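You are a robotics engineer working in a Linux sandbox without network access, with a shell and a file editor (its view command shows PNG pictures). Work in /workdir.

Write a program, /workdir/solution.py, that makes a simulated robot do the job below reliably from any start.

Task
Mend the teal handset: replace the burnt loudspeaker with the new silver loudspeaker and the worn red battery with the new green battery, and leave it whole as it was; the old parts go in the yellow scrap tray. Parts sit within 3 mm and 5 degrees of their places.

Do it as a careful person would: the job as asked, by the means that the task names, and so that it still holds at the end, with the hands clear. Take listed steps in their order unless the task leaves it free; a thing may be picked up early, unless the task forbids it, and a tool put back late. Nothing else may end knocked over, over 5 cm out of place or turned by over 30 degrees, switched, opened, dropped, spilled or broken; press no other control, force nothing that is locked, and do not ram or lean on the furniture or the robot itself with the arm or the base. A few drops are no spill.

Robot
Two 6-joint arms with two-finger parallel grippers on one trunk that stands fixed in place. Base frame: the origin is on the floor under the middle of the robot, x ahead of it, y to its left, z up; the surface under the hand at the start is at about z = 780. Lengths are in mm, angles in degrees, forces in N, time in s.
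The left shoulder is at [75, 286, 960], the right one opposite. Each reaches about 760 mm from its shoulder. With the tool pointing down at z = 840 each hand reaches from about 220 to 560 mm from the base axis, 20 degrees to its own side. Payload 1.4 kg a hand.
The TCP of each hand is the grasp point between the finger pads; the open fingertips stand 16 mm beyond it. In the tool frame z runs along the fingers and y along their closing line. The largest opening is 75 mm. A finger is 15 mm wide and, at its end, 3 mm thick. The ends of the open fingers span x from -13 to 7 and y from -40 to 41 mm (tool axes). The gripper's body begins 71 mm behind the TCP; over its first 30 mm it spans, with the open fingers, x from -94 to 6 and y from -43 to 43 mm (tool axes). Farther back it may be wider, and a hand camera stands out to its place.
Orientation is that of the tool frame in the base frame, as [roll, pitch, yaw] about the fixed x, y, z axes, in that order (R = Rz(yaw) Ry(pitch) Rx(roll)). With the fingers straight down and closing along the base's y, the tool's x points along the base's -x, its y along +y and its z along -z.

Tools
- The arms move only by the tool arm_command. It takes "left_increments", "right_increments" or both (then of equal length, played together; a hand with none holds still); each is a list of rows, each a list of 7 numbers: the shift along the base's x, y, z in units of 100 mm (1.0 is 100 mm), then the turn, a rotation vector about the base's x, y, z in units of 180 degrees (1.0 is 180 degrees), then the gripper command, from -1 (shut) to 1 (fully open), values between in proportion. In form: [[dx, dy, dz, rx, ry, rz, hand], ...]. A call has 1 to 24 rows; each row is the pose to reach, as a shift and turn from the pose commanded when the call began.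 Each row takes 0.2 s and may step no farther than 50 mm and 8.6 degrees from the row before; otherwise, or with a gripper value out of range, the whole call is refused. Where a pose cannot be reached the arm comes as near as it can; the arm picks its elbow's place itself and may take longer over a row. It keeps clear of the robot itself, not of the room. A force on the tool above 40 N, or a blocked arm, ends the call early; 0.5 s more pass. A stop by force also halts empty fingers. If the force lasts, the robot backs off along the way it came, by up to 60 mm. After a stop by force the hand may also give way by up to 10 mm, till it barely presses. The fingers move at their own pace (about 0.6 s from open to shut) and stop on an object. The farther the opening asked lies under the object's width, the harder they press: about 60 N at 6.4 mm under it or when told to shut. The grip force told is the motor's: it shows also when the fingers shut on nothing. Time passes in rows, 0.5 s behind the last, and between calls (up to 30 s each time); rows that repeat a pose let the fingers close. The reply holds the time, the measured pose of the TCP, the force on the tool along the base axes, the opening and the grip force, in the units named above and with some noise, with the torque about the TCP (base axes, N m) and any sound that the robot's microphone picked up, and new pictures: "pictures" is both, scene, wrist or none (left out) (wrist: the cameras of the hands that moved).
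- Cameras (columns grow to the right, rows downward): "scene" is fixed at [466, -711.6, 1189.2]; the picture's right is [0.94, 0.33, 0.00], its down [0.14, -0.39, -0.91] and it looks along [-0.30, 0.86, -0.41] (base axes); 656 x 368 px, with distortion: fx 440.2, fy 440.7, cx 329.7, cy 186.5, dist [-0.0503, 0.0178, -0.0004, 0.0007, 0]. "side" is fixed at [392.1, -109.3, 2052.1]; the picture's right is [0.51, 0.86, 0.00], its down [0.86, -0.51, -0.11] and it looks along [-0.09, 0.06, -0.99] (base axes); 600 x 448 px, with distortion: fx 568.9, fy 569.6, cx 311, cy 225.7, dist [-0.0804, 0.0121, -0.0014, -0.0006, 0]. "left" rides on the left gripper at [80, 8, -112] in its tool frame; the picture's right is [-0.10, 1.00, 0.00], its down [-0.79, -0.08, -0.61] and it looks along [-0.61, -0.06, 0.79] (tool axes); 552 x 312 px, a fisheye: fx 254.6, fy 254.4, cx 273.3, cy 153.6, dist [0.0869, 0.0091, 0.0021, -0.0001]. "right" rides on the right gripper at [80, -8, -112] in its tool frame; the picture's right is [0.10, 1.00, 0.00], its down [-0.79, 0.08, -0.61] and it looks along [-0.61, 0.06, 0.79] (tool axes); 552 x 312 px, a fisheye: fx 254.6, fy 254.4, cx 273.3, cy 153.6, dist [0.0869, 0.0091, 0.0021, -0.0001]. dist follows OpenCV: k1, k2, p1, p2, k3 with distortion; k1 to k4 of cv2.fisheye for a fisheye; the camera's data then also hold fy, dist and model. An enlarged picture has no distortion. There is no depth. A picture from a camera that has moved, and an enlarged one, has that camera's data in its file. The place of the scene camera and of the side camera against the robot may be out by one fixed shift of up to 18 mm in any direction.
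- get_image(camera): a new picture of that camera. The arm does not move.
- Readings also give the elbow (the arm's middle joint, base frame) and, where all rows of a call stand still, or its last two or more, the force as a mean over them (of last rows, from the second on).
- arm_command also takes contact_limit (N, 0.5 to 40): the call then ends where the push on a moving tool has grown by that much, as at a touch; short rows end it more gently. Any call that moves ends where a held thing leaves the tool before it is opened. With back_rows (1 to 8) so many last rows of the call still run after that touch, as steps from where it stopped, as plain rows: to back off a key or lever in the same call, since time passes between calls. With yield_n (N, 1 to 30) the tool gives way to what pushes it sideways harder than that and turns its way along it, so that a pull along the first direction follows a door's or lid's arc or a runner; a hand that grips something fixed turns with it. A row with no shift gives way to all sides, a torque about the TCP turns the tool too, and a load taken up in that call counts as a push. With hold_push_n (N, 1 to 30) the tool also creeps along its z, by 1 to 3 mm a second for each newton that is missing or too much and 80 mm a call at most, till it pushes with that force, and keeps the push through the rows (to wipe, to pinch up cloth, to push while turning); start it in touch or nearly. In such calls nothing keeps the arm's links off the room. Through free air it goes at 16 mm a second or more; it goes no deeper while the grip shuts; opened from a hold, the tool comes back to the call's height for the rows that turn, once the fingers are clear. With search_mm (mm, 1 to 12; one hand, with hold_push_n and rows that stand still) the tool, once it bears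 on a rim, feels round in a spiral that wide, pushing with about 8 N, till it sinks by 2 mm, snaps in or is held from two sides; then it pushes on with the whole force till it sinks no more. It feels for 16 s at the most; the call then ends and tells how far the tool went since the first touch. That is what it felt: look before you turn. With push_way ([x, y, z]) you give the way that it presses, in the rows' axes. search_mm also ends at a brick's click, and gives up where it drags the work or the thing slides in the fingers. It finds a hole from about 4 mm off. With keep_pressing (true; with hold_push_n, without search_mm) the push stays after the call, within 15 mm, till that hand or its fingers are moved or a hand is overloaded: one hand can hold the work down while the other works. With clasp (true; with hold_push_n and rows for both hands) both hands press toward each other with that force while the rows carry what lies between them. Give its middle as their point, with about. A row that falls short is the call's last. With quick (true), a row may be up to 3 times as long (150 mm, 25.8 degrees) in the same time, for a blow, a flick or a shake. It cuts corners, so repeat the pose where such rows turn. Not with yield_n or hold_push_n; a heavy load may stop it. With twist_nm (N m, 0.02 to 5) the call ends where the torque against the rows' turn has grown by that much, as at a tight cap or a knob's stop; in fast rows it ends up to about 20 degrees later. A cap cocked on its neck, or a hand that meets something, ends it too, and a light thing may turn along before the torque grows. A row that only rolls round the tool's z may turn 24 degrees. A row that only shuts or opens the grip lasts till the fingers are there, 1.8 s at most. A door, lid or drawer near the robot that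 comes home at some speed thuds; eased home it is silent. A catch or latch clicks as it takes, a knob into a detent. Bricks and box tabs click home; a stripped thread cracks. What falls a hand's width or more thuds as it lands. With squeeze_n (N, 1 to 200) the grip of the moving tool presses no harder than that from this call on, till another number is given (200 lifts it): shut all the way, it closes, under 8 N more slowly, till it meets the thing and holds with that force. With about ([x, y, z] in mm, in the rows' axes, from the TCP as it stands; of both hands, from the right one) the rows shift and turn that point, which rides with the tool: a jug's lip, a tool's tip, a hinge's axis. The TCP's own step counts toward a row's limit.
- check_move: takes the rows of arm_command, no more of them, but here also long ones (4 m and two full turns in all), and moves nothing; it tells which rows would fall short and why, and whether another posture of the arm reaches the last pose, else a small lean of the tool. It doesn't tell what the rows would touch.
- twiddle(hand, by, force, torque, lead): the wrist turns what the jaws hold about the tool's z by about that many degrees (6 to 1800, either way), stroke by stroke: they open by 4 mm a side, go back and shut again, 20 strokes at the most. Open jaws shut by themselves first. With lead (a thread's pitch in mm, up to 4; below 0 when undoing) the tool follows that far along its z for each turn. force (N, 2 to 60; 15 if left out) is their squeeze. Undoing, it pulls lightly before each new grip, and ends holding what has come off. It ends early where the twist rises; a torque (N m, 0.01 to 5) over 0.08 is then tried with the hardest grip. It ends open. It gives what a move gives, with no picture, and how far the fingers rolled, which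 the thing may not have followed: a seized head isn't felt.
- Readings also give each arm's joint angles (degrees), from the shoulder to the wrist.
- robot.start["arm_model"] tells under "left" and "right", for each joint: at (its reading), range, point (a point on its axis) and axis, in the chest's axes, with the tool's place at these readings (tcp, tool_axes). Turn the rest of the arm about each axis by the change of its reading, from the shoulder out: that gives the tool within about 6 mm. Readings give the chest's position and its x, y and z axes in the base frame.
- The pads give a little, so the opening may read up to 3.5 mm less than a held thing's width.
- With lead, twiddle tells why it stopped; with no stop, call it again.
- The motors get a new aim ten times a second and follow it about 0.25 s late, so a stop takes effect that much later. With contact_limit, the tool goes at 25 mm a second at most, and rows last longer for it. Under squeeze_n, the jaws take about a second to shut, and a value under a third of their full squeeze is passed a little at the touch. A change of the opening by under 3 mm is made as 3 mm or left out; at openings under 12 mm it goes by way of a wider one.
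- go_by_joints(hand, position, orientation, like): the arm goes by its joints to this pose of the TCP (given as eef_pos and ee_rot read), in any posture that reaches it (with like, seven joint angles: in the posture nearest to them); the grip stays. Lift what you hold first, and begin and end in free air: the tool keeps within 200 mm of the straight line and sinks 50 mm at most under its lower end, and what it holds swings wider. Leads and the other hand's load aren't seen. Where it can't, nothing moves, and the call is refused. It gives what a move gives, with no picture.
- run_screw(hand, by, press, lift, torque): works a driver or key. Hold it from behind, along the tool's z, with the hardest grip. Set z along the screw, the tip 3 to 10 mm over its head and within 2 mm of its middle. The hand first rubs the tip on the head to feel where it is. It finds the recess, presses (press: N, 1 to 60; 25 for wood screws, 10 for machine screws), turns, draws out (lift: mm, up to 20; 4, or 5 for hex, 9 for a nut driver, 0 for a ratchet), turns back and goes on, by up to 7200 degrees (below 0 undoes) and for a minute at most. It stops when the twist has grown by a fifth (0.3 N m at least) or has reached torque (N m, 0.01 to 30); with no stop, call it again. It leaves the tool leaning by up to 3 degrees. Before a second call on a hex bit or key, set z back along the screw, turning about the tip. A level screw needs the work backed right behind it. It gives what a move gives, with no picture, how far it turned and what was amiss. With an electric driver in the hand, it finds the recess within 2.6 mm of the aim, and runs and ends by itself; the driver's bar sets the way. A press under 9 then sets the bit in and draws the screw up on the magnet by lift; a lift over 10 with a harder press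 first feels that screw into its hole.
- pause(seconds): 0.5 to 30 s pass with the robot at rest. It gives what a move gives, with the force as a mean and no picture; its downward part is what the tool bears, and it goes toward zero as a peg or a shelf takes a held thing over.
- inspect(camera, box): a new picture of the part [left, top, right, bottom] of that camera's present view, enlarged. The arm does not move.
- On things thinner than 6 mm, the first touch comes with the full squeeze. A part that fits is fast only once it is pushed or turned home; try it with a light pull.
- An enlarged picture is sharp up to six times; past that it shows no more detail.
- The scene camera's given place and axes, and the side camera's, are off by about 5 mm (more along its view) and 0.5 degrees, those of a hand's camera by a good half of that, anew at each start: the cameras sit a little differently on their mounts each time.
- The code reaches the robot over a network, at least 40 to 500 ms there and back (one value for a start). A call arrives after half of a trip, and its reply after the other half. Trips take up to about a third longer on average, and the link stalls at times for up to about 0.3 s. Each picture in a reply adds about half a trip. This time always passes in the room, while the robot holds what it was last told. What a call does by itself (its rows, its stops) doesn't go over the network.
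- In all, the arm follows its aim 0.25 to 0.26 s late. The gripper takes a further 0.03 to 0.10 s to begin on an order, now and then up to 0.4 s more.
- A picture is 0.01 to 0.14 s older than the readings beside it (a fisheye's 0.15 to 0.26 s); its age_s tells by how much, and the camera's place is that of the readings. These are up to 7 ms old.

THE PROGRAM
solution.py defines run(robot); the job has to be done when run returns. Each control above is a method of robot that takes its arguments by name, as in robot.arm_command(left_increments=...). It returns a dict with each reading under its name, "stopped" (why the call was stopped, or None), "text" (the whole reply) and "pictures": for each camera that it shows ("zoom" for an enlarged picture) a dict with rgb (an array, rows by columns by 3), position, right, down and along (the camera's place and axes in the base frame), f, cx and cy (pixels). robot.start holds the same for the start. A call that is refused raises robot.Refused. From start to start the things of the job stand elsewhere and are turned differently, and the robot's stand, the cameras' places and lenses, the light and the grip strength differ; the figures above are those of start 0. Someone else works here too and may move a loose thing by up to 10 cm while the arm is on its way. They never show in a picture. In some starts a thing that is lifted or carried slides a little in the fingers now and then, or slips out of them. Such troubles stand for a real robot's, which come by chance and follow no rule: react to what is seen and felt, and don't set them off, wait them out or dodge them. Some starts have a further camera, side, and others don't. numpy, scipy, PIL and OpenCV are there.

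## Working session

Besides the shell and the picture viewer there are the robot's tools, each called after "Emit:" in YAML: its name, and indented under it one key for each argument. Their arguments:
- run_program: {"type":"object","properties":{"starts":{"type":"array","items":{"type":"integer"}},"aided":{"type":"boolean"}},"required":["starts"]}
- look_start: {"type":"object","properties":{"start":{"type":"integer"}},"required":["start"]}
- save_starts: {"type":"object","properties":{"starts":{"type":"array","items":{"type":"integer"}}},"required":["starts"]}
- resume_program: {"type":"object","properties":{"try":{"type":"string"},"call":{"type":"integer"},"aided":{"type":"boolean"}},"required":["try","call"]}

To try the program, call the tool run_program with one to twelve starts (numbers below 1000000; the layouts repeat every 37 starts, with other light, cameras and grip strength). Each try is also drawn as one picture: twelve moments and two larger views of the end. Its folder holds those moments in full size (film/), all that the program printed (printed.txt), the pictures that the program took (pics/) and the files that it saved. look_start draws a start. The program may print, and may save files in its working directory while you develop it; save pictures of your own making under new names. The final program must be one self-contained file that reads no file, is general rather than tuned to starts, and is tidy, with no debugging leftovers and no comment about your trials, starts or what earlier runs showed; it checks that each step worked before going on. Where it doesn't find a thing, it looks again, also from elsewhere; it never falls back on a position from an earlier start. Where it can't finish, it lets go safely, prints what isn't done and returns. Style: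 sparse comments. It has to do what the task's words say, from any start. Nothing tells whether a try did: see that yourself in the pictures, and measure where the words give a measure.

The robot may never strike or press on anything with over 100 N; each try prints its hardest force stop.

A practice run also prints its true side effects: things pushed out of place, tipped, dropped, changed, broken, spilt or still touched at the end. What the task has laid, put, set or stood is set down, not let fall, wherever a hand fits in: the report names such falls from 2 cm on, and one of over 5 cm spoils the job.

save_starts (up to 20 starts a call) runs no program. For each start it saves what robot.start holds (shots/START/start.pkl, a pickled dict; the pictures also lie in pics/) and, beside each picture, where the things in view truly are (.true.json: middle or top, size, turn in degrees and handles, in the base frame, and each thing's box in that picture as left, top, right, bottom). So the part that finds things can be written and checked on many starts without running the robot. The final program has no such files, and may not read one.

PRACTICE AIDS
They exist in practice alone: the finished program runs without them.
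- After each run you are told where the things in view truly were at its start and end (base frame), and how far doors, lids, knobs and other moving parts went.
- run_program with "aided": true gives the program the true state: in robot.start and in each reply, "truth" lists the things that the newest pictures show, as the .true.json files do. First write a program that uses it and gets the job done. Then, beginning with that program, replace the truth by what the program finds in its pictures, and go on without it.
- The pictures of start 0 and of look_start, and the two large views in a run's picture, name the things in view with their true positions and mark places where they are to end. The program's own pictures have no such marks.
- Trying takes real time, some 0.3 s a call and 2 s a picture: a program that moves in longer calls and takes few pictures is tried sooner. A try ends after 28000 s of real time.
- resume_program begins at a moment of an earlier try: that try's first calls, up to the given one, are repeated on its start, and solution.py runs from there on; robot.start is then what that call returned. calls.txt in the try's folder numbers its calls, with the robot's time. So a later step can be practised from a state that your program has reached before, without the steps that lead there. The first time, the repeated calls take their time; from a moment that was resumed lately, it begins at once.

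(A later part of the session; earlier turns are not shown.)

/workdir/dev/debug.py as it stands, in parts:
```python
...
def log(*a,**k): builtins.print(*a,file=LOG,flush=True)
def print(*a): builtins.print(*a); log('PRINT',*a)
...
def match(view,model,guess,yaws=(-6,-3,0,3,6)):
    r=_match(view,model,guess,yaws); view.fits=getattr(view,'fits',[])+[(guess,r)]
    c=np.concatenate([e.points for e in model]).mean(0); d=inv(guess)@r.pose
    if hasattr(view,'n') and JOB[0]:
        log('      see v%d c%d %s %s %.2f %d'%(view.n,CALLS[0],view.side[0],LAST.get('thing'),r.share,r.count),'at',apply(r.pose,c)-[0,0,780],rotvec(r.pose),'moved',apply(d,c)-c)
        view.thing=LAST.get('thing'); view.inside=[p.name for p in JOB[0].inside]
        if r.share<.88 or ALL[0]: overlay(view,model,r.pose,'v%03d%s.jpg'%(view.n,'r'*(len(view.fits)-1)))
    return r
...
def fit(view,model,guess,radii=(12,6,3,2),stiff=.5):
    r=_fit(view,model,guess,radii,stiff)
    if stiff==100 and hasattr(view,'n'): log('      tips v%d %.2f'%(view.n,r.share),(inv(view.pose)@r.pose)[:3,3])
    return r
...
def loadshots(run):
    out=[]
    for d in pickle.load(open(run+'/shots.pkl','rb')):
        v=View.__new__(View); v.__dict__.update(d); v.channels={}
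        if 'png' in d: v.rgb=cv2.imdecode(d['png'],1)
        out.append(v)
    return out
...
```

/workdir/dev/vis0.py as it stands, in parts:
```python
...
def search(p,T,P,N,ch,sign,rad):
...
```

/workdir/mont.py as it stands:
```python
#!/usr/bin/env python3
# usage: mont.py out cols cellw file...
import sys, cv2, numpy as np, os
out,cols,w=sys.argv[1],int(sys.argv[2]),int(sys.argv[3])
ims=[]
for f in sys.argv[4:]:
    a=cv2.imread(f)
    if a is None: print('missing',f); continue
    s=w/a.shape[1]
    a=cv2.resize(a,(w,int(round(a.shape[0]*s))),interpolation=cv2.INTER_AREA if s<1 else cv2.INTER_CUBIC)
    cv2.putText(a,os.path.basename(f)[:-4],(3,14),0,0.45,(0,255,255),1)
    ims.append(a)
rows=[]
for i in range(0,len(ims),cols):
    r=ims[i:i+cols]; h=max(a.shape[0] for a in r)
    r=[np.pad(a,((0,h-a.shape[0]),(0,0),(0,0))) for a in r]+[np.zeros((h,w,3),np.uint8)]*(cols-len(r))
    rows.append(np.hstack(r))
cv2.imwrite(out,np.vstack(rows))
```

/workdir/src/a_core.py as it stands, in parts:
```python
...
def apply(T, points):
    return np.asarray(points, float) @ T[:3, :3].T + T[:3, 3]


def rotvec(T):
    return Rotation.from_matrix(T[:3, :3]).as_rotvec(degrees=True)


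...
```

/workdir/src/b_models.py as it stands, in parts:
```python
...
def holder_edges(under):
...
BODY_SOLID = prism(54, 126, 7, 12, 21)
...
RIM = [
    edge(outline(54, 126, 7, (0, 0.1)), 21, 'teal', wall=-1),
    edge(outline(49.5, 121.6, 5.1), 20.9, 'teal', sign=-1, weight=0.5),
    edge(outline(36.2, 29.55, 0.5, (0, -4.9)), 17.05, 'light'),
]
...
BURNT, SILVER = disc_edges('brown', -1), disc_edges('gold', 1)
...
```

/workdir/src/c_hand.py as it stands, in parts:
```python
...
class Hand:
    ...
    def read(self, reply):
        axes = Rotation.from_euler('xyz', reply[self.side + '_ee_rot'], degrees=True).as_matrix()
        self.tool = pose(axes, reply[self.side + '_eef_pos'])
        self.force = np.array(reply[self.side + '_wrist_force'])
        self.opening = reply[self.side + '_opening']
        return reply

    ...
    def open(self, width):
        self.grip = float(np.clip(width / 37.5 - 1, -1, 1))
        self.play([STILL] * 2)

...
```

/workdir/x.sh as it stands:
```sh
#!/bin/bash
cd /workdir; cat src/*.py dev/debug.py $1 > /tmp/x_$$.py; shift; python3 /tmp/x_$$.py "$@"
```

```bash
cd /workdir && R=runs/052_start79; python3 mont.py /tmp/m.jpg 3 620 $R/v022.jpg $R/v033.jpg $R/v090.jpg $R/v097.jpg $R/v108.jpg $R/v117.jpg
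```

```text
(no output)
```

View /tmp/m.jpg

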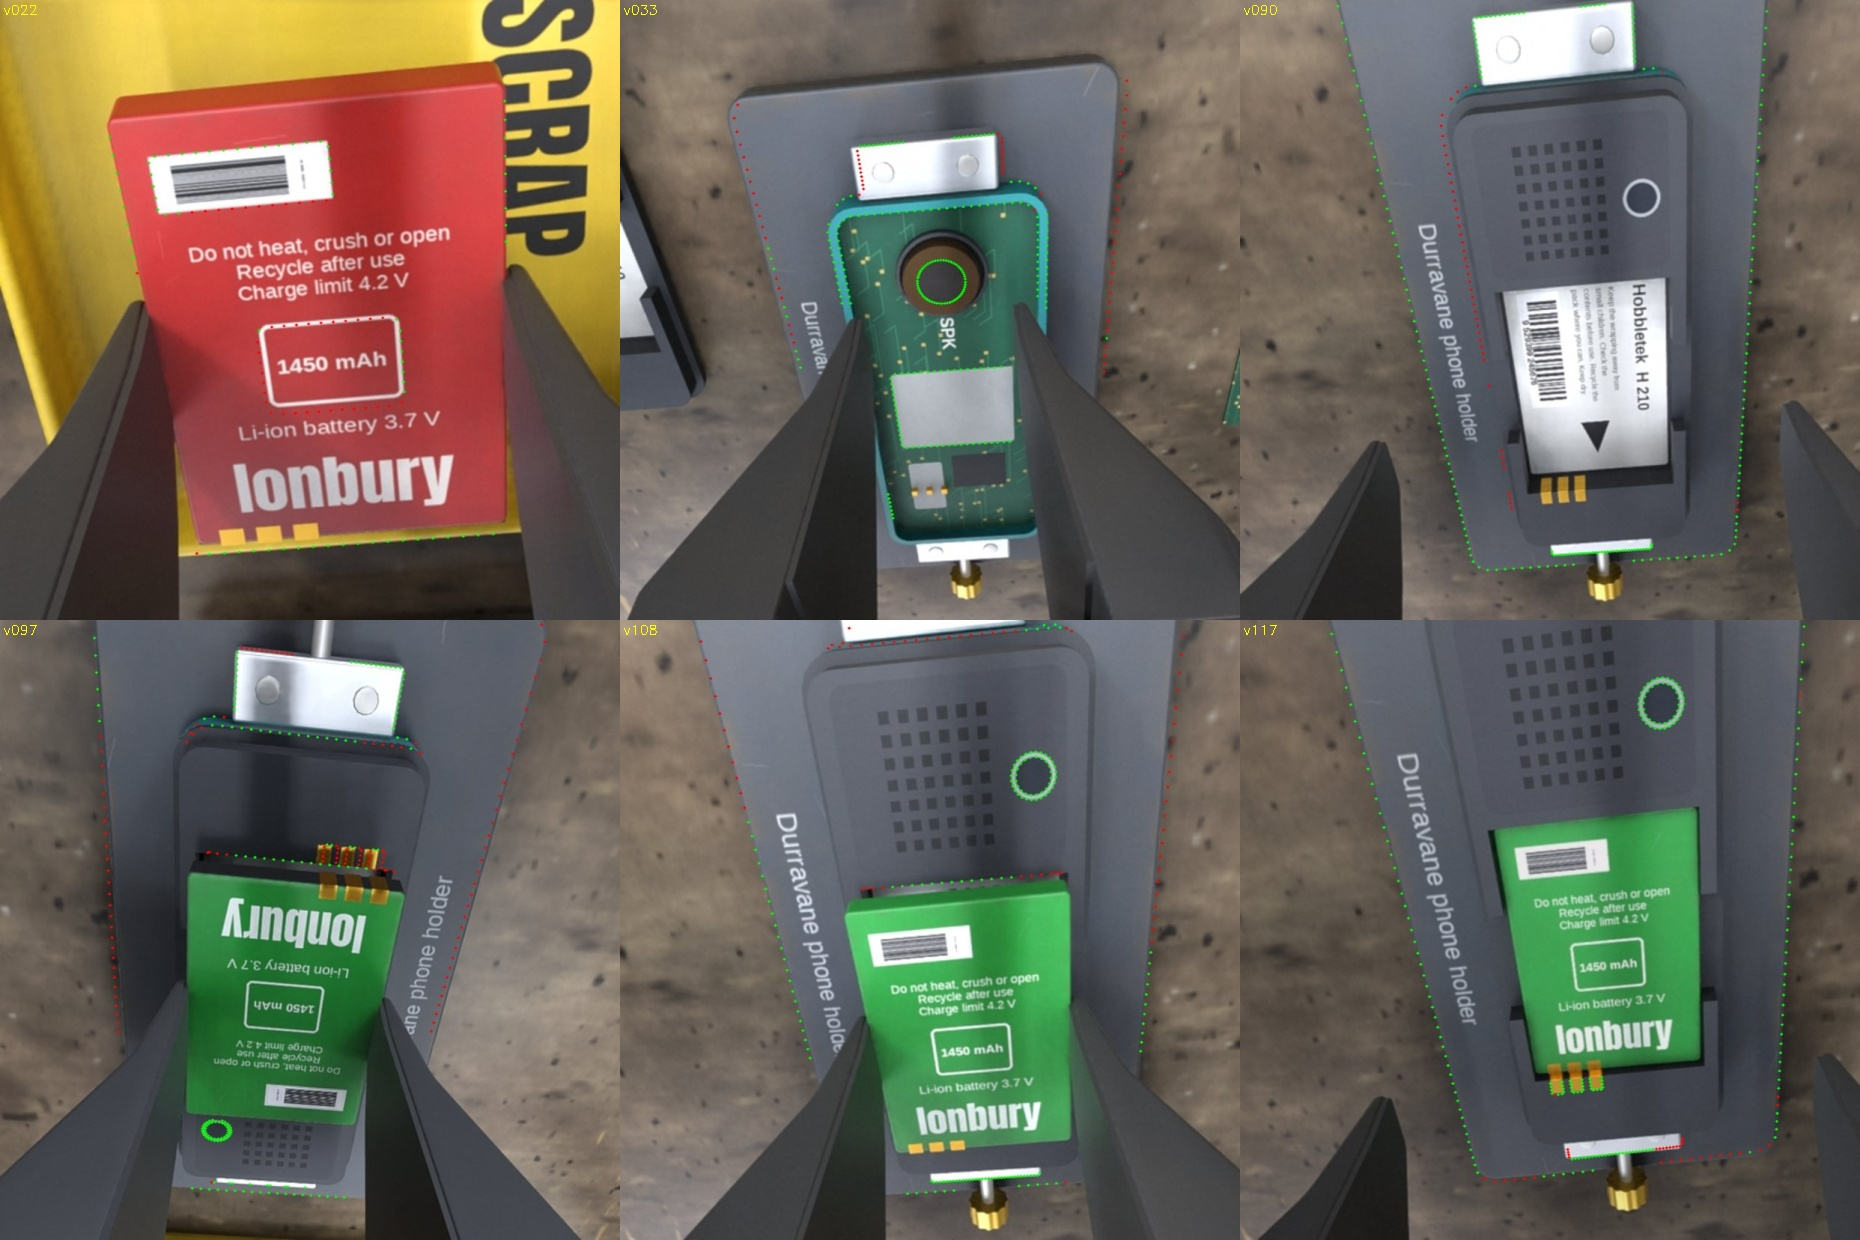

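```bash
cd /workdir && grep -n "STEP 6" -A75 runs/052_start79/log.txt | cut -c1-190 | grep -v pause | head -48; cat > dev/skew.py <<'EOF'
import glob
for run in sorted(sum([glob.glob('runs/'+a) for a in sys.argv[1:]],[])):
  try: S=loadshots(run)
  except Exception: continue
  out=[]
  for v in S:
    if getattr(v,'thing','')=='handset' and getattr(v,'inside',0)==['burnt loudspeaker'] and v.opening>70:
        g,(P,s,c)=v.fits[0]
        a=fit(v,RIM+BURNT,P,stiff=.5); b=fit(v,holder_edges([BODY_SOLID])[:4],a.pose,stiff=.5)
        d=inv(a.pose)@b.pose
        log(run[5:],v.n,'%.2f | %.2f %.2f'%(s,a.share,b.share),apply(d,(0,0,18))-[0,0,18],rotvec(d)); break
EOF
./x.sh dev/skew.py '049*' '05*'
```

```text
151:STEP 6 call 114
152-  * let_go c114
153-  * park c114 inner frame
154-  * take c114 inner frame left lean 0 yaw 0
155-  * find c114 handset 
156-        c115 l t133 n6 [   7.6 -182.7   -0.3] -> [413.5   6.3 105.5] F [-0.6  0.4  0.7] op 75.0 q42/82
158-      see v26 c117 l handset 0.96 369 at [412.79  -3.77  19.59] [ 0.21 -0.04  1.61] moved [ 1.11  1.6  -0.6 ]
159-        c118 l t136 n1 [  0.6  12.  -28. ] -> [413.4  16.3  77.3] F [0.2 0.  0.2] op 64.1 q49/76
161-      see v27 c120 l handset 0.99 404 at [413.18  -3.11  19.23] [ 0.29 -0.06  1.53] moved [ 0.41  0.64 -0.37]
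162-        c121 l t139 n2 [  0.7   1.3 -19.9] -> [413.9  18.3  57.2] F [ 0.9 -0.4  0.9] op 64.1 q53/72
164-      see v28 c123 l handset 0.99 333 at [413.04  -3.55  19.34] [ 0.23 -0.1   1.53] moved [-0.15 -0.44  0.12]
165-        c124 l t142 n3 [  0.1  -0.2 -11.2] -> [414.   18.3  45.3] F [-0.6 -0.1  0.5] op 64.1 q55/70
167-      see v29 c126 l handset 0.98 312 at [412.55  -4.47  19.05] [ 0.26 -0.14  1.42] moved [-0.51 -0.9  -0.29]
168-        c127 l t145 n3 [0. 0. 0.] -> [413.7  18.2  45.1] F [-3.2  3.  -0.7] op 48.7 q54/70
169-  * pull_off c127 left
170-        c128 l t146 n3 [0.  0.  2.5] -> [413.9  18.6  45.5] F [-4.5  4.1 -2.5] op 48.7 q54/70
171-        c129 l t147 n3 [0.  0.  2.5] -> [413.6  18.2  45.9] F [-4.2  3.3 -7. ] op 48.7 q54/71
172-        c130 l t148 n3 [0.  0.  2.5] -> [413.8  18.7  46.5] F [ -4.7   4.7 -10.1] op 48.7 q54/71
173-        c131 l t150 n3 [0.  0.  2.5] -> [413.9  18.2  47.2] F [ 3.1 -1.1 -9.2] op 48.7 q54/71
174-        c132 l t151 n3 [0.  0.  2.5] -> [413.5  17.8  47.7] F [  0.4   0.2 -13.1] op 48.7 q54/71
175-        c133 l t152 n4 [ -0.   -0.  -12.5] -> [414.   18.3  45.1] F [ 5.2 -4.9  2.8] op 48.7 q55/70
176-  * hold_down c133 right 16
177-        c134 r t156 n14 [  55.7  443.7 -106.3] -> [317.1 -31.7  81. ] F [-0.8 -1.7  0.7] op 0.0 q151/-28
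179-      see v30 c136 r holder 1.00 216 at [411.55   1.05  16.3 ] [-0.2  -0.93  0.29] moved [-0.51  3.96  3.03]
180-        c137 r t158 n2 [ 40.5  35.1 -35.9] -> [357.3   2.9  46.3] F [-2.3 -1.6  2.8] op 0.0 q140/-36
183-        c140 r t162 n4 [  6.8   4.8 -16.2] -> [365.6   8.7  29.4] F [-0.7  1.5 -0.1] op 0.0 q138/-39
186-        c143 r t166 n3 [ 0.  0. -8.] -> [368.2  11.   26.6] F [-4.2 -3.7  8.2] op 0.0 q138/-42
187-        c144 r t167 n3 [-2.1 -1.5 -5.4] -> [367.8  10.9  25.7] F [-4.8 -2.2  8.6] op 0.0 q138/-44
188-        c145 r t168 n3 [-2.1 -1.5 -5.4] -> [367.5  11.9  25.1] F [-6.3 -2.7  9.6] op 0.0 q139/-47
189-        c146 r t170 n3 [-2.1 -1.5 -5.4] -> [367.2  12.7  24.5] F [-6.3 -1.5 11.8] op 0.0 q139/-50
190-        c147 r t171 n3 [-2.1 -1.5 -5.4] -> [367.3  13.3  23.8] F [-11.1  -3.3  14.7] op 0.0 q140/-52
191-        c148 r t172 n3 [-2.1 -1.5 -5.4] -> [366.9  13.8  23. ] F [-10.7  -3.7  15.6] op 0.0 q140/-54
192-        c149 r t174 n3 [-2.1 -1.5 -5.4] -> [366.1  14.2  21.8] F [-10.5  -2.8  16.4] op 0.0 q140/-57
193-        c150 l t175 n3 [0.  0.  2.5] -> [414.   17.8  45.2] F [-2.2  2.8 -3.1] op 48.7 q55/70
194-        c151 l t176 n3 [0.  0.  2.5] -> [414.2  18.3  45.6] F [-5.5  4.9 -7.1] op 48.7 q55/70
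195-        c152 l t177 n3 [0.  0.  2.5] -> [415.8  17.9  50.3] F [-0.6  0.7 -1.5] op 48.7 q54/71  > heard: pop, pop
196-        c153 r t180 n9 [10.9  7.9 40.6] -> [364.    7.5  29.5] F [-1.3  1.2 -1.1] op 0.0 q138/-39  > heard: snap
197-        c154 r t181 n4 [-46.2 -30.5  50.9] -> [317.3 -22.3  79.8] F [ 1.8  1.9 -2.2] op 0.0 q149/-29
199-        c156 r t186 n14 [ -56.3 -452.4  107.6] -> [ 262.5 -473.8  186.5] F [-1.3  1.6 -0.9] op 0.0 q110/72
201-        c158 l t188 n2 [ 1.8 -0.4 16.7] -> [416.2  18.3  66.6] F [-1.7  1.1 -1.2] op 48.7 q51/75
203-      see v31 c160 l inner_frame 0.97 178 at [416.    -9.3   49.74] [ 0.19 -0.15  1.56] moved [-0.35  0.01  0.58]
204-  * lay c160 left 
205-        c161 l t192 n7 [-108.1   59.6    1.6] -> [309.4  78.   69.9] F [ 2.5 -1.5 -0.6] op 48.7 q100/54
207-        c163 l t194 n4 [ -0.5  -0.4 -33.6] -> [308.   77.8  37.7] F [0.2 0.8 0.8] op 48.7 q103/48
209-        c165 l t198 n13 [  0.   0. -24.] -> [308.1  78.3  25.2] F [ 1.8 -0.4  1. ] op 48.7 q104/45  > stopped in row 10 (left hand): touch
210-        c166 l t200 n13 [  0.   0. -24.] -> [308.2  78.4  25.1] F [ 1.2 -2.2  2.5] op 48.7 q104/45  > stopped in row 3 (left hand): touch
211-        c167 l t201 n2 [0. 0. 0.] -> [308.7  77.2  24.6] F [0.2 1.1 2. ] op 63.8 q104/45
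212-        c168 l t203 n3 [ 0.5 -1.2 63. ] -> [307.9  75.7  86.6] F [-2.2  2.1 -0.8] op 63.8 q98/57
049_start49 31 0.99 | 1.00 0.88 [0.02 1.36 0.62] [-0.76 -0.04  0.05]
049_start51 31 0.99 | 1.00 0.97 [-0.01  0.45  0.1 ] [-0.36 -0.09 -0.01]
049_start52 34 1.00 | 1.00 0.93 [0.04 0.61 0.26] [-0.13  0.37 -0.18]
049_start53 33 1.00 | 0.99 0.99 [-0.09  0.82  0.14] [-0.4  -0.34  0.04]
049_start54 30 1.00 | 1.00 0.98 [-0.03  0.1  -0.01] [-0.01 -0.18 -0.07]
049_start55 33 0.96 | 0.94 1.00 [-0.01  0.57  0.13] [-0.47 -0.18  0.01]
050_start52 34 1.00 | 1.00 0.97 [-0.04  0.69  0.29] [-0.15  0.02 -0.08]
051_start56 31 1.00 | 0.99 0.95 [ 0.03  0.36 -0.01] [-0.24  0.07 -0.04]
051_start57 35 1.00 | 1.00 0.88 [-0.06 -0.55 -0.12] [ 0.32 -0.02 -0.13]
051_start58 35 1.00 | 1.00 0.91 [0.02 0.09 0.04] [-0.01  0.02 -0.16]
051_start59 33 0.95 | 0.93 0.89 [-0.17 -0.26 -0.3 ] [-0.12 -0.6  -0.  ]
051_start60 31 0.96 | 0.94 0.98 [0.05 0.42 0.07] [-0.37 -0.06 -0.05]
051_start74 32 1.00 | 1.00 0.99 [-0.02  0.68  0.  ] [-0.55 -0.2   0.04]
051_start75 33 0.96 | 0.95 0.96 [0.07 1.25 0.23] [-0.58 -0.04  0.03]
051_start76 38 0.96 | 0.94 0.99 [-0.06  0.18  0.06] [-0.03 -0.57 -0.05]
052_start77 37 0.99 | 0.96 0.96 [-0.01 -0.31 -0.43] [-0.11 -0.13  0.03]
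052_start78 35 0.99 | 1.00 0.99 [-0.06 -0.26 -0.23] [ 0.1  -0.22 -0.08]
052_start79 32 0.80 | 0.98 0.99 [-1.64  0.72  0.14] [-0.55  0.25 -0.08]
052_start80 32 1.00 | 1.00 0.97 [-0.04  0.24 -0.07] [-0.25 -0.03 -0.1 ]
052_start81 35 0.99 | 0.98 0.99 [0.02 0.59 0.  ] [-0.57 -0.05  0.02]
052_start82 37 0.96 | 0.94 0.93 [0.02 0.45 0.16] [-0.1  -0.04 -0.1 ]
052_start83 31 0.96 | 0.94 0.99 [-0.04  0.1  -0.4 ] [-0.4  -0.31  0.  ]
052_start84 31 0.99 | 1.00 0.93 [-0.06  0.18  0.21] [-0.07 -0.2  -0.09]
```

```bash
cd /workdir && grep -h -o "heard: .*" runs/*/log.txt | sed 's/ >.*//' | sort | uniq -c | sort -rn; grep -n "pop, pop" runs/*/log.txt | cut -c1-170; echo; for f in runs/04[4-9]*/log.txt runs/05*/log.txt; do a=$(grep -c "hold_down" $f); s=$(grep -c "snap" $f); p=$(grep -c "pop" $f); echo -n "$(basename $(dirname $f)):h$a/s$s/p$p "; done
```

```text
    144 heard: pop
    130 heard: snap
      2 heard: pop, pop
runs/048_start48/log.txt:115:        c89 l t108 n3 [0.  0.  2.5] -> [458.4  52.2  47.1] F [-0.1 -0.6 -1.5] op 54.0 q60/63  > heard: pop, pop
runs/052_start79/log.txt:195:        c152 l t177 n3 [0.  0.  2.5] -> [415.8  17.9  50.3] F [-0.6  0.7 -1.5] op 48.7 q54/71  > heard: pop, pop

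044_start18:h2/s2/p2 044_start19:h2/s3/p3 044_start20:h1/s2/p2 044_start21:h1/s2/p2 044_start23:h1/s1/p2 044_start37:h2/s2/p2 044_start38:h1/s2/p2 044_start39:h2/s1/p2 045_start23:h1/s1/p2 045_start39:h1/s0/p1 045_start40:h1/s1/p2 045_start41:h1/s0/p2 045_start42:h0/s0/p1 045_start43:h2/s0/p2 046_start44:h2/s2/p2 046_start45:h1/s2/p2 046_start46:h1/s2/p2 046_start47:h2/s2/p2 047_start23:h1/s2/p2 047_start39:h1/s2/p2 047_start40:h1/s2/p2 047_start42:h1/s0/p2 048_start42:h1/s2/p2 048_start48:h2/s3/p2 048_start49:h0/s0/p0 048_start50:h1/s2/p2 049_start49:h1/s2/p2 049_start51:h2/s2/p2 049_start52:h1/s2/p2 049_start53:h2/s2/p2 049_start54:h1/s2/p2 049_start55:h1/s2/p2 050_start52:h2/s2/p2 051_start56:h1/s2/p2 051_start57:h1/s2/p2 051_start58:h1/s2/p2 051_start59:h2/s2/p2 051_start60:h1/s2/p2 051_start74:h2/s2/p2 051_start75:h1/s2/p2 051_start76:h2/s2/p2 052_start77:h2/s2/p2 052_start78:h1/s2/p2 052_start79:h1/s2/p2 052_start80:h2/s2/p2 052_start81:h1/s2/p2 052_start82:h1/s2/p2 052_start83:h1/s2/p2 052_start84:h1/s2/p2 
```

```bash
cd /workdir && sed -n 84,122p runs/048_start48/log.txt | cut -c1-190 | grep -v pause; ./x.sh dev/skew.py '048*'; grep -n -B3 -A3 "pop" runs/044_start19/log.txt | cut -c1-150 | tail -30; ls runs/048_start48 runs/052_start79 | grep -v jpg
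```

```text
  * pull_off c59 left
        c60 l t70 n3 [0.  0.  2.5] -> [458.1  53.7  42.9] F [-2.6  2.4 -4.8] op 54.0 q61/62
        c61 l t71 n3 [0.  0.  2.5] -> [458.   53.6  43.4] F [-2.   3.2 -6.5] op 54.0 q60/63
        c62 l t72 n3 [0.  0.  2.5] -> [458.1  54.   43.8] F [ 0.4  0.4 -6.6] op 54.0 q60/63
        c63 l t73 n3 [0.  0.  2.5] -> [457.9  53.9  44.6] F [ -1.1  -0.3 -10.5] op 54.0 q60/63
        c64 l t75 n3 [0.  0.  2.5] -> [458.   53.1  45.3] F [  0.6  -0.6 -14.3] op 54.0 q60/63
        c65 l t76 n4 [ -0.   -0.  -12.5] -> [457.8  53.2  42.2] F [-0.3  0.3  0.1] op 54.0 q61/62
  * hold_down c65 right 16
        c66 r t80 n15 [ 107.9  492.3 -104.2] -> [369.   10.7  83. ] F [-1.7 -2.   2.1] op 0.0 q140/-34
      see v16 c68 r holder 1.00 219 at [459.89  50.35   9.34] [-1.09  0.02  0.75] moved [ 1.59  1.23 -4.13]
        c69 r t83 n3 [ 41.7  37.5 -42.7] -> [410.3  48.8  39.8] F [-1.  -1.7  0.5] op 0.0 q126/-36
        c72 r t86 n3 [  6.4   4.5 -16.1] -> [416.7  53.7  23.7] F [-1.5 -2.   1.7] op 0.0 q124/-38
        c75 r t90 n3 [ 0.  0. -8.] -> [420.4  54.8  21.3] F [-1.2 -0.8  2.8] op 0.0 q124/-40
        c76 r t91 n3 [-2.  -1.9 -5.4] -> [420.4  55.4  20.7] F [-1.8 -0.2  4.9] op 0.0 q124/-42
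        c77 r t93 n3 [-2.  -1.9 -5.4] -> [420.1  55.4  20. ] F [0.6 0.9 4.2] op 0.0 q125/-45
        c78 r t94 n3 [-2.  -1.9 -5.4] -> [420.3  55.4  19.1] F [-1.  -0.5  5.7] op 0.0 q125/-48
        c79 r t95 n3 [-2.  -1.9 -5.4] -> [420.1  55.2  18.3] F [-0.2  0.6  6.5] op 0.0 q126/-50
        c80 r t97 n3 [-2.  -1.9 -5.4] -> [420.2  55.5  17.5] F [-1.1 -1.7  8.8] op 0.0 q126/-52
        c81 r t98 n3 [-2.  -1.9 -5.4] -> [419.5  55.6  16.6] F [0.2 0.8 9.2] op 0.0 q126/-55
        c82 r t99 n3 [-2.  -1.9 -5.4] -> [419.1  55.1  15. ] F [1.2 1.4 9.1] op 0.0 q127/-58
        c83 r t101 n3 [-2.  -1.9 -5.4] -> [418.7  54.7  14. ] F [0.8 1.6 9.8] op 0.0 q127/-60
        c84 r t102 n3 [-2.  -1.9 -5.4] -> [418.3  54.4  13.2] F [ 0.8  0.5 11.2] op 0.0 q127/-62
        c85 r t103 n3 [-2.  -1.9 -5.4] -> [417.3  54.5  11.7] F [ 0.2  0.8 12.3] op 0.0 q128/-64
        c86 r t104 n3 [-2.  -1.9 -5.4] -> [416.3  53.7  10.2] F [ 0.4  0.1 12.5] op 0.0 q128/-66
        c87 l t106 n3 [0.  0.  2.5] -> [457.9  53.5  42.8] F [-2.2  2.  -2.7] op 54.0 q61/62
        c88 l t107 n3 [0.  0.  2.5] -> [457.4  52.6  43.3] F [-1.9  2.8 -6.2] op 54.0 q61/62
        c89 l t108 n3 [0.  0.  2.5] -> [458.4  52.2  47.1] F [-0.1 -0.6 -1.5] op 54.0 q60/63  > heard: pop, pop
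        c90 r t112 n13 [19.1 17.4 67. ] -> [415.8  49.9  22.8] F [ 0.   0.6 -0.7] op 0.0 q125/-39  > heard: snap
        c91 r t113 n4 [-43.8 -36.3  48.8] -> [372.2  12.8  72.3] F [ 1.7  2.  -1. ] op 0.0 q139/-35
        c93 r t115 n1 [ 0.   0.  10.1] -> [370.9  13.   82.5] F [ 0.8  0.6 -1. ] op 0.0 q139/-32
        c95 r t120 n15 [-109.4 -493.9  103.7] -> [ 262.4 -480.9  187.1] F [-2.8  1.3 -1.5] op 0.0 q109/72
048_start42 29 0.95 | 0.95 0.93 [ 0.05  0.06 -0.2 ] [-0.11 -0.14 -0.03]
048_start48 34 0.99 | 0.95 0.99 [-0.02  0.23 -0.03] [-0.13 -0.21 -0.  ]
048_start50 38 0.99 | 0.98 0.96 [ 0.02 -0.44  0.09] [0.42 0.02 0.03]
76-        c55 l t60 n3 [0.  0.  2.5] -> [414.3  60.5  44.2] F [-2.4  2.7 -6.4] op 54.1 q73/61
77-        c56 l t62 n3 [0.  0.  2.5] -> [413.8  60.   44.6] F [ -4.8   5.4 -10.3] op 54.1 q73/61
78-        c57 l t63 n3 [0.  0.  2.5] -> [413.8  59.7  45.5] F [ -3.8   3.7 -13.8] op 54.1 q72/61
79:        c58 l t64 n3 [ -0.  -0. -10.] -> [414.1  59.5  43.2] F [ 3.3 -3.5  3.5] op 54.1 q73/60  > heard: pop
80-  * hold_down c58 right 16
81-        c59 r t68 n15 [  53.9  491.8 -104.3] -> [315.9  16.3  81.3] F [-0.2 -0.7  2.2] op 0.0 q143/-29
82-        c60 pause [316.   16.3  81.3]
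--
100-        c78 l t88 n3 [0.  0.  2.5] -> [413.9  60.3  44.7] F [-0.1  0.5 -4.9] op 54.1 q73/60  > heard: snap
101-        c79 l t90 n3 [0.  0.  2.5] -> [413.6  60.1  45.2] F [-2.4  2.1 -8.8] op 54.1 q73/60
102-        c80 l t91 n3 [0.  0.  2.5] -> [413.7  60.   45.5] F [ -3.6   3.1 -11.9] op 54.1 q72/61
103:        c81 l t92 n3 [0.  0.  2.5] -> [414.4  58.9  51.2] F [ 0.1  0.3 -2. ] op 54.1 q72/62  > heard: pop
104-        c82 r t95 n12 [15.9 12.3 56.9] -> [364.8  52.1  35. ] F [ 0.3 -0.1 -0.9] op 0.0 q131/-38
105-        c83 r t96 n4 [-45.5 -34.6  48.4] -> [317.1  17.9  82.4] F [ 1.5  1.8 -2. ] op 0.0 q143/-32
106-        c84 pause [317.1  17.9  82.3]
--
212-        c175 l t196 n3 [0.  0.  2.5] -> [414.5  58.7  44.4] F [-1.  -0.5 -1.6] op 48.3 q73/61
213-        c176 l t197 n3 [0.  0.  2.5] -> [414.2  58.8  44.7] F [-2.   0.9 -5.2] op 48.3 q72/61
214-        c177 l t198 n3 [0.  0.  2.5] -> [414.1  58.8  45.2] F [-3.2  2.6 -9.9] op 48.3 q72/61
215:        c178 l t200 n3 [0.  0.  2.5] -> [414.2  59.1  49.7] F [ 1.5 -1.4 -2.4] op 48.3 q72/62  > heard: pop
216-        c179 r t203 n12 [16.2 12.3 56.8] -> [365.2  51.2  32.2] F [-0.2 -0.1 -1.6] op 0.0 q131/-39
217-        c180 r t204 n4 [-45.1 -34.9  48.6] -> [320.8  17.6  80.9] F [ 1.   1.7 -2.2] op 0.0 q143/-32
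218-        c181 pause [320.8  17.6  80.9]
runs/048_start48:
calls.txt
film
film.png
log.txt
pics
printed.txt
shots.pkl
solution.py
states.pkl

runs/052_start79:
calls.txt
film
film.png
log.txt
pics
printed.txt
shots.pkl
solution.py
states.pkl
```

```bash
cd /workdir && sed -n 148,154p runs/052_start79/calls.txt | cut -c1-200; cat > solution.py <<'EOF'
import cv2, numpy as np
def show(r):
    out=[]
    for t in r.get('truth') or []:
        if t['name'] in ('teal handset','inner frame','steel phone holder','burnt loudspeaker') and 'centre' in t: out.append((t['name'][:7],t['centre']))
    print(r['left_eef_pos'],r['left_wrist_force'],r['right_wrist_force'],[l for l in r['text'].split('\n') if 'heard' in l],out)
def snap(robot,n):
    for cam,box in (('right',[176,60,376,260]),('left',[150,30,400,280])):
        r=robot.inspect(camera=cam,box=box); cv2.imwrite(f'{n}_{cam}.png',r['pictures']['zoom']['rgb'][...,::-1])
    show(r)
def run(robot):
    snap(robot,'a')
    for k in range(8):
        r=robot.arm_command(left_increments=[[0,0,.0125,0,0,0,-1],[0,0,.025,0,0,0,-1],[0,0,.025,0,0,0,-1]]); show(r)
        if 'pop' in r['text']: break
    snap(robot,'b')
EOF
```

```text
148 172.3 s arm_command
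149 173.6 s arm_command
150 174.9 s arm_command
151 176.1 s arm_command
152 177.4 s arm_command
153 179.9 s arm_command
154 181.4 s arm_command
```

Emit:
resume_program:
  try: "052_start79"
  call: 149
  aided: true

```text
start 79: the program crashed; ended at 174 s after 2 calls; force stops 0; side effects: phone vice is still touched; teal phone is still touched; inner frame is still touched; picture: runs/053_start79/film.png
truly, at the start (base frame, mm): silver loudspeaker middle [348.0, -190.0, 797.0], turned -117.0 degrees; green battery middle [322.0, -241.0, 797.0], turned -117.0 degrees; teal handset middle [410.0, 0.0, 797.0], turned -90.0 degrees; inner frame middle [410.0, 0.0, 805.0], turned -90.0 degrees; teal cover middle [410.0, 0.0, 809.0], turned -90.0 degrees; yellow scrap tray top [405.0, 190.0, 784.0], turned -90.0 degrees; spares block middle [326.0, -219.0, 787.0], turned -117.0 degrees; steel phone holder middle [410.0, 0.0, 789.0], turned -90.0 degrees; yellow scrap tray middle [405.0, 190.0, 790.0], turned -90.0 degrees; speaker board middle [525.0, 0.0, 781.0], turned -90.0 degrees; soldering iron middle [565.0, 126.0, 811.0], turned 0.0 degrees; iron rest middle [565.0, 135.0, 800.0], turned -90.0 degrees
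truly, at the end (base frame, mm): silver loudspeaker middle [348.0, -190.0, 797.0], turned -117.0 degrees; green battery middle [322.0, -241.0, 797.0], turned -117.0 degrees; teal handset middle [410.0, -1.0, 797.0], turned -90.0 degrees; inner frame middle [410.0, -1.0, 805.0], turned -90.0 degrees; teal cover middle [308.0, 203.0, 784.0], turned -90.0 degrees; worn red battery middle [405.0, 186.0, 787.0], turned -90.0 degrees; yellow scrap tray top [405.0, 190.0, 784.0], turned -90.0 degrees; steel phone holder middle [410.0, -1.0, 789.0], turned -90.0 degrees; speaker board middle [525.0, 0.0, 781.0], turned -90.0 degrees; yellow scrap tray middle [405.0, 190.0, 790.0], turned -90.0 degrees; iron rest middle [565.0, 135.0, 800.0], turned -90.0 degrees; soldering iron middle [565.0, 126.0, 811.0], turned 0.0 degrees; spares block middle [326.0, -219.0, 787.0], turned -117.0 degrees; brass wool middle [675.0, 100.0, 794.0]; brass wool pot middle [675.0, 100.0, 795.0], turned -90.0 degrees; new speaker middle [725.0, -15.0, 782.0], turned -90.0 degrees
truly, parts that move: station heat knob turns from -120 (shut) to 120 (open) degrees: -120 at the start, -120 to -120 on the way, -120 at the end
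Traceback (most recent call last):
  File "solution.py", line 12, in run
    snap(robot,'a')
    ~~~~^^^^^^^^^^^
  File "solution.py", line 10, in snap
    show(r)
    ~~~~^^^
  File "solution.py", line 6, in show
    print(r['left_eef_pos'],r['left_wrist_force'],r['right_wrist_force'],[l for l in r['text'].split('\n') if 'heard' in l],out)
          ~^^^^^^^^^^^^^^^^
KeyError: 'left_eef_pos'
```

```bash
cd /workdir && python3 mont.py /tmp/m.jpg 2 800 runs/053_start79/a_right.png runs/053_start79/a_left.png; ls runs/053_start79/film
```

```text
00_0s.png
01_13s.png
02_32s.png
03_43s.png
04_60s.png
05_70s.png
06_89s.png
07_100s.png
08_121s.png
09_135s.png
10_160s.png
11_174s.png
```

View /tmp/m.jpg

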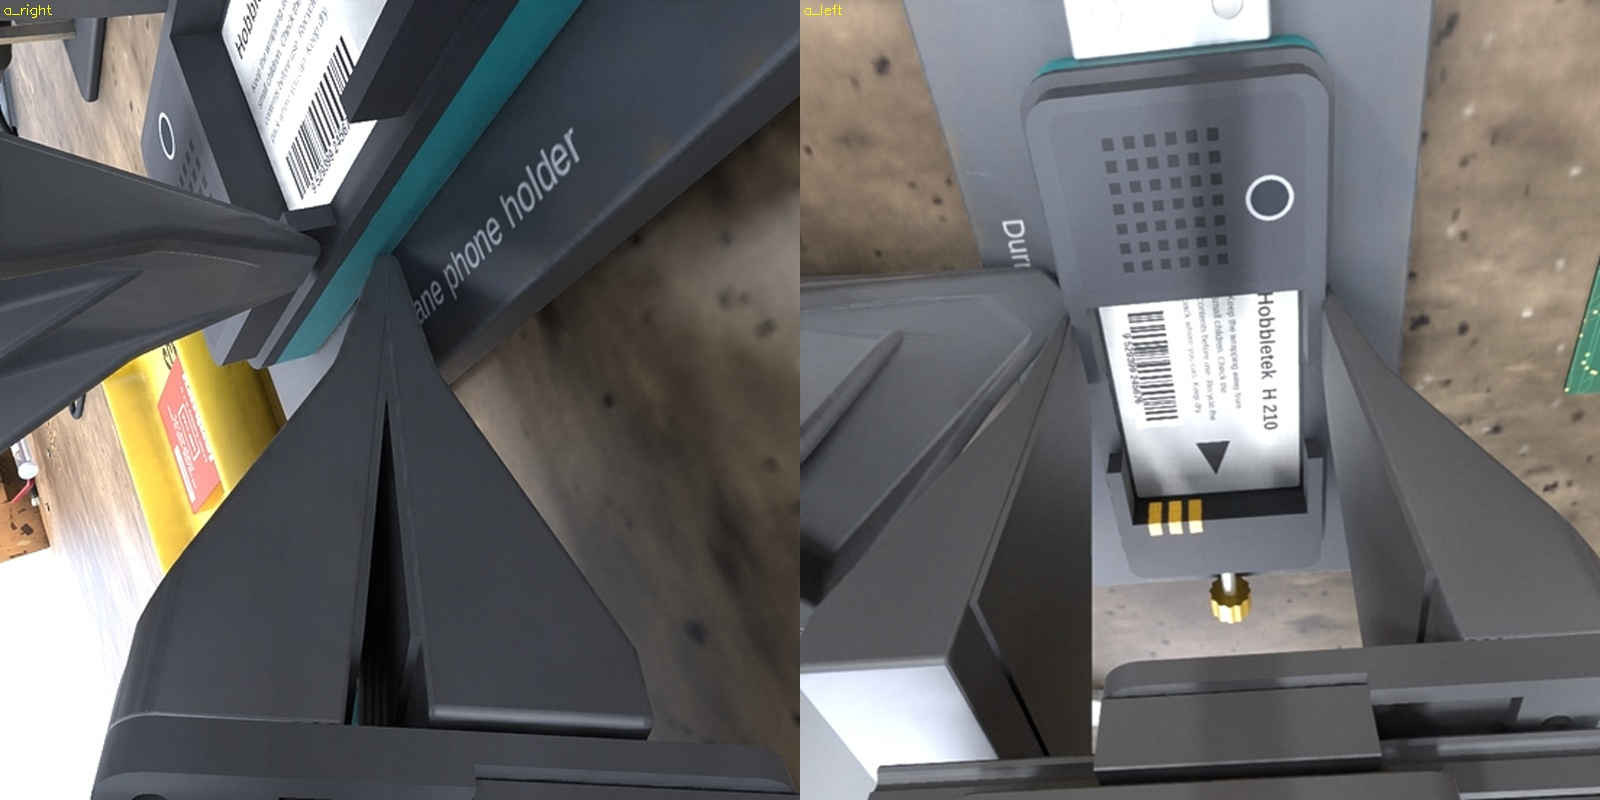

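```bash
cd /workdir && cat > /tmp/exp.py <<'EOF'
import cv2, numpy as np
def show(r):
    print(r['left_eef_pos'],r['left_wrist_force'],r['right_eef_pos'],r['right_wrist_force'],[l for l in r['text'].split('\n') if 'heard' in l])
def snap(robot,n):
    r=robot.inspect(camera='right',box=[206,90,346,230]); cv2.imwrite(f'{n}.png',r['pictures']['zoom']['rgb'][...,::-1])
def run(robot):
    snap(robot,'a')
    for k in range(BACK):
        show(robot.arm_command(right_increments=[[-.02,-.01,0,0,0,0,-1],[-.04,-.02,0,0,0,0,-1],[-.04,-.02,0,0,0,0,-1]]))
    snap(robot,'b')
    for k in range(8):
        r=robot.arm_command(left_increments=[[0,0,.0125,0,0,0,-1],[0,0,.025,0,0,0,-1],[0,0,.025,0,0,0,-1]]); show(r)
        if 'pop' in r['text']: break
    snap(robot,'c')
EOF
(cat /tmp/exp.py; echo BACK=4) > solution.py
```

```text
(no output)
```

Emit:
resume_program:
  try: "052_start79"
  call: 149

```text
start 79: the program ran to its end; ended at 183 s after 10 calls; force stops 0; side effects: phone vice is still touched; inner frame is still touched; picture: runs/054_start79/film.png
truly, at the start (base frame, mm): silver loudspeaker middle [348.0, -190.0, 797.0], turned -117.0 degrees; green battery middle [322.0, -241.0, 797.0], turned -117.0 degrees; teal handset middle [410.0, 0.0, 797.0], turned -90.0 degrees; inner frame middle [410.0, 0.0, 805.0], turned -90.0 degrees; teal cover middle [410.0, 0.0, 809.0], turned -90.0 degrees; yellow scrap tray top [405.0, 190.0, 784.0], turned -90.0 degrees; spares block middle [326.0, -219.0, 787.0], turned -117.0 degrees; steel phone holder middle [410.0, 0.0, 789.0], turned -90.0 degrees; yellow scrap tray middle [405.0, 190.0, 790.0], turned -90.0 degrees; speaker board middle [525.0, 0.0, 781.0], turned -90.0 degrees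; soldering iron middle [565.0, 126.0, 811.0], turned 0.0 degrees; iron rest middle [565.0, 135.0, 800.0], turned -90.0 degrees
truly, at the end (base frame, mm): silver loudspeaker middle [348.0, -190.0, 797.0], turned -117.0 degrees; green battery middle [322.0, -241.0, 797.0], turned -117.0 degrees; teal handset middle [410.0, -1.0, 797.0], turned -90.0 degrees; inner frame middle [410.0, -1.0, 810.0], turned -90.0 degrees; teal cover middle [308.0, 203.0, 784.0], turned -90.0 degrees; worn red battery middle [405.0, 186.0, 787.0], turned -90.0 degrees; yellow scrap tray top [405.0, 190.0, 784.0], turned -90.0 degrees; steel phone holder middle [410.0, -1.0, 789.0], turned -90.0 degrees; speaker board middle [525.0, 0.0, 781.0], turned -90.0 degrees; yellow scrap tray middle [405.0, 190.0, 790.0], turned -90.0 degrees; iron rest middle [565.0, 135.0, 800.0], turned -90.0 degrees; soldering iron middle [565.0, 126.0, 811.0], turned 0.0 degrees; spares block middle [326.0, -219.0, 787.0], turned -117.0 degrees; brass wool middle [675.0, 100.0, 794.0]; brass wool pot middle [675.0, 100.0, 795.0], turned -90.0 degrees; new speaker middle [725.0, -15.0, 782.0], turned -90.0 degrees
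[414.1, 18.3, 825.0] [0.4, 0.1, 1.1] [364.7, 13.8, 802.0] [1.0, 1.4, 9.7] []
[414.1, 18.3, 825.0] [0.2, -0.1, 0.3] [361.2, 13.1, 801.9] [1.4, 1.3, 7.4] []
[414.1, 18.3, 825.0] [-0.8, -1.5, 0.3] [357.5, 10.8, 801.4] [3.3, 2.0, 6.5] []
[414.1, 18.3, 825.0] [0.7, -0.1, 0.9] [353.2, 8.4, 801.5] [3.0, 1.9, 6.8] []
[414.2, 18.3, 825.3] [-3.7, 2.5, -2.9] [353.2, 8.4, 801.5] [3.2, 2.2, 7.8] []
[413.9, 18.1, 826.1] [-5.0, 4.4, -6.9] [353.2, 8.5, 801.6] [3.1, 1.0, 7.9] []
[414.4, 17.9, 830.7] [3.9, -3.7, -0.6] [353.1, 8.6, 801.7] [2.3, 2.6, 8.1] ['heard: pop']
```

```bash
cd /workdir && (cat /tmp/exp.py; echo BACK=0) > solution.py
```

```text
(no output)
```

Emit:
resume_program:
  try: "048_start48"
  call: 86

```text
start 48: the program ran to its end; ended at 109 s after 6 calls; force stops 0; side effects: phone vice is still touched; teal cover is still touched; picture: runs/055_start48/film.png
truly, at the start (base frame, mm): silver loudspeaker middle [489.0, -123.0, 797.0], turned -82.0 degrees; green battery middle [496.0, -181.0, 797.0], turned -82.0 degrees; teal handset middle [460.0, 50.0, 797.0], turned -90.0 degrees; inner frame middle [460.0, 50.0, 805.0], turned -90.0 degrees; teal cover middle [460.0, 50.0, 809.0], turned -90.0 degrees; yellow scrap tray top [455.0, 240.0, 784.0], turned -90.0 degrees; yellow scrap tray middle [455.0, 240.0, 790.0], turned -90.0 degrees; spares block middle [488.0, -160.0, 787.0], turned -82.0 degrees; steel phone holder middle [460.0, 50.0, 789.0], turned -90.0 degrees; speaker board middle [575.0, 50.0, 781.0], turned -90.0 degrees; soldering iron middle [615.0, 176.0, 811.0], turned 0.0 degrees; iron rest middle [615.0, 185.0, 800.0], turned -90.0 degrees
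truly, at the end (base frame, mm): silver loudspeaker middle [489.0, -123.0, 797.0], turned -82.0 degrees; green battery middle [496.0, -181.0, 797.0], turned -82.0 degrees; teal handset middle [460.0, 49.0, 797.0], turned -90.0 degrees; inner frame middle [460.0, 48.0, 805.0], turned -90.0 degrees; teal cover middle [460.0, 48.0, 813.0], turned -90.0 degrees; yellow scrap tray top [455.0, 240.0, 784.0], turned -90.0 degrees; steel phone holder middle [460.0, 49.0, 789.0], turned -90.0 degrees; speaker board middle [575.0, 50.0, 781.0], turned -90.0 degrees; yellow scrap tray middle [455.0, 240.0, 790.0], turned -90.0 degrees; iron rest middle [615.0, 185.0, 800.0], turned -90.0 degrees; soldering iron middle [615.0, 176.0, 811.0], turned 0.0 degrees; spares block middle [488.0, -160.0, 787.0], turned -82.0 degrees; brass wool middle [725.0, 150.0, 794.0]; brass wool pot middle [725.0, 150.0, 795.0], turned -90.0 degrees; new speaker middle [775.0, 35.0, 782.0], turned -90.0 degrees; spare battery middle [772.0, -25.0, 782.0], turned 94.0 degrees
truly, parts that move: station heat knob turns from -120 (shut) to 120 (open) degrees: -120 at the start, -120 to -120 on the way, -120 at the end
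[458.2, 53.5, 822.8] [-0.1, 0.2, -1.8] [416.0, 53.7, 790.2] [0.6, 0.4, 12.1] []
[457.5, 52.6, 823.3] [-1.1, 0.8, -6.2] [416.0, 53.6, 790.2] [0.1, 1.1, 13.0] []
[458.4, 52.1, 827.2] [0.2, 0.5, -1.9] [416.0, 53.6, 790.2] [0.6, 0.1, 12.9] ['heard: pop, pop']
```

```bash
cd /workdir && cat > /tmp/h.py <<'EOF'
import glob,re,sys,numpy as np
np.set_printoptions(precision=1,suppress=True,linewidth=200)
for f in sorted(sum([glob.glob('runs/%s/log.txt'%a) for a in sys.argv[1:]],[])):
    L=open(f).read().split('\n')
    for i,l in enumerate(L):
        m=re.match(r'  \* hold_down c\d+ (\w)',l)
        if not m: continue
        rows=[];H=None
        for k in L[i+1:]:
            s=re.search(r'holder [\d.]+ \d+ at \[(.*?)\]',k)
            if s: H=np.array(s[1].split(),float)
            r=re.search(r'c\d+ ([lr]) t\d+ n(\d+) \[(.*?)\] -> \[(.*?)\] F \[(.*?)\] op [\d.]+ q(-?\d+)/(-?\d+)',k)
            if r and r[1]!=m[1]: break
            if r and H is not None: rows.append([np.array(r[j].split(),float) for j in (3,4,5)]+[int(r[7])])
        if len(rows)<4: continue
        b=-rows[3][0][:2]; b/=np.linalg.norm(b)
        print(f[5:16],m[1],'n%2d'%(len(rows)-2),'x-H %.1f'%(rows[1][1][0]-H[0]),'dx',np.array([r[1][0]-rows[1][1][0] for r in (rows[2],rows[-1])]),'Falong',np.array([r[2][:2]@b for r in (rows[2],rows[len(rows)//2+1],rows[-1])]),'Fz %.0f'%rows[-1][2][2],'q5',rows[1][3],rows[-1][3])
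EOF
python3 /tmp/h.py '049*' '051*' '052*'
```

```text
049_start49 r n12 x-H -52.9 dx [ 0.5 -4.2] Falong [-4.9 -3.9 -3.2] Fz 14 q5 -34 -61
049_start51 r n 7 x-H -46.0 dx [0.8 3.4] Falong [-2.3 -2.  -4.1] Fz 16 q5 4 -7
049_start51 r n 7 x-H -45.6 dx [0.9 2.9] Falong [-1.5  0.1 -2.6] Fz 17 q5 4 -7
049_start52 r n 5 x-H -43.1 dx [2.4 1.6] Falong [ -2.7 -12.3 -17.2] Fz 18 q5 -48 -62
049_start53 r n 5 x-H -49.6 dx [3.2 5.7] Falong [ -2.4  -2.3 -12.3] Fz 18 q5 -27 -40
049_start53 r n 5 x-H -49.5 dx [2.5 5.2] Falong [ -1.   -1.  -10.6] Fz 16 q5 -28 -40
049_start54 r n 5 x-H -48.0 dx [2.4 5.9] Falong [-3.9 -0.4 -5.9] Fz 16 q5 -15 -27
049_start55 r n12 x-H -48.1 dx [2. 1.] Falong [-1.7 -0.5 -1.5] Fz 14 q5 -28 -54
051_start56 r n10 x-H -48.6 dx [3.  1.4] Falong [-3.9 -3.7 -3.1] Fz 14 q5 -39 -62
051_start57 r n12 x-H -43.9 dx [ 2.2 -4.8] Falong [-4.7 -6.  -1.7] Fz 15 q5 -48 -79
051_start58 r n12 x-H -43.4 dx [ 1.7 -1.4] Falong [-1.3 -5.1 -3.2] Fz 14 q5 -44 -75
051_start59 l n10 x-H -41.9 dx [2.  1.3] Falong [-1.5 -2.2 -3.6] Fz 16 q5 -25 -48
051_start59 l n10 x-H -41.6 dx [1.4 1.2] Falong [-2.3 -2.6 -4.6] Fz 16 q5 -25 -47
051_start60 r n12 x-H -41.8 dx [2. 0.] Falong [-1.2  0.1  0.7] Fz 14 q5 -30 -57
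051_start74 r n 5 x-H -48.1 dx [2.1 3.7] Falong [-0.3 -2.8 -8.1] Fz 17 q5 -19 -31
051_start74 r n 5 x-H -48.8 dx [2.8 3.7] Falong [-0.9 -2.4 -7.6] Fz 17 q5 -19 -31
051_start75 r n12 x-H -47.1 dx [ 1.2 -2.2] Falong [-0.9 -2.3 -1.7] Fz 13 q5 -29 -54
051_start76 r n12 x-H -43.1 dx [ 2.3 -3.2] Falong [-4.6 -5.2  0.4] Fz 12 q5 -45 -76
051_start76 r n12 x-H -43.8 dx [ 1.6 -2. ] Falong [-2.5 -2.9 -1.1] Fz 13 q5 -46 -76
052_start77 r n 6 x-H -51.6 dx [3.9 5.5] Falong [  0.   -6.9 -10.4] Fz 18 q5 -29 -46
052_start77 r n 6 x-H -50.7 dx [2.8 4.8] Falong [ -1.7  -8.  -12.4] Fz 18 q5 -28 -45
052_start78 r n 5 x-H -49.2 dx [2.  4.9] Falong [ -0.5  -3.2 -11.8] Fz 21 q5 -10 -23
052_start79 r n 7 x-H -45.9 dx [2.6 0.5] Falong [ -5.6  -6.  -10.2] Fz 16 q5 -39 -57
052_start80 r n 9 x-H -45.3 dx [2.8 1.1] Falong [-0.8 -6.1 -4.7] Fz 17 q5 -38 -62
052_start80 r n10 x-H -45.5 dx [1.9 1.7] Falong [-1.5 -4.  -6.5] Fz 17 q5 -38 -64
052_start81 r n11 x-H -49.2 dx [ 1.4 -4.4] Falong [-2.4 -4.5 -5. ] Fz 16 q5 -37 -62
052_start82 r n12 x-H -45.3 dx [3.  0.2] Falong [-3.7 -6.   1.2] Fz 12 q5 -35 -62
052_start83 r n 8 x-H -40.0 dx [1.3 2.1] Falong [-2.4 -1.  -2.2] Fz 17 q5 8 -2
052_start84 r n 5 x-H -42.0 dx [2.3 4.1] Falong [-3.7 -1.5 -5.5] Fz 18 q5 -9 -19
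```

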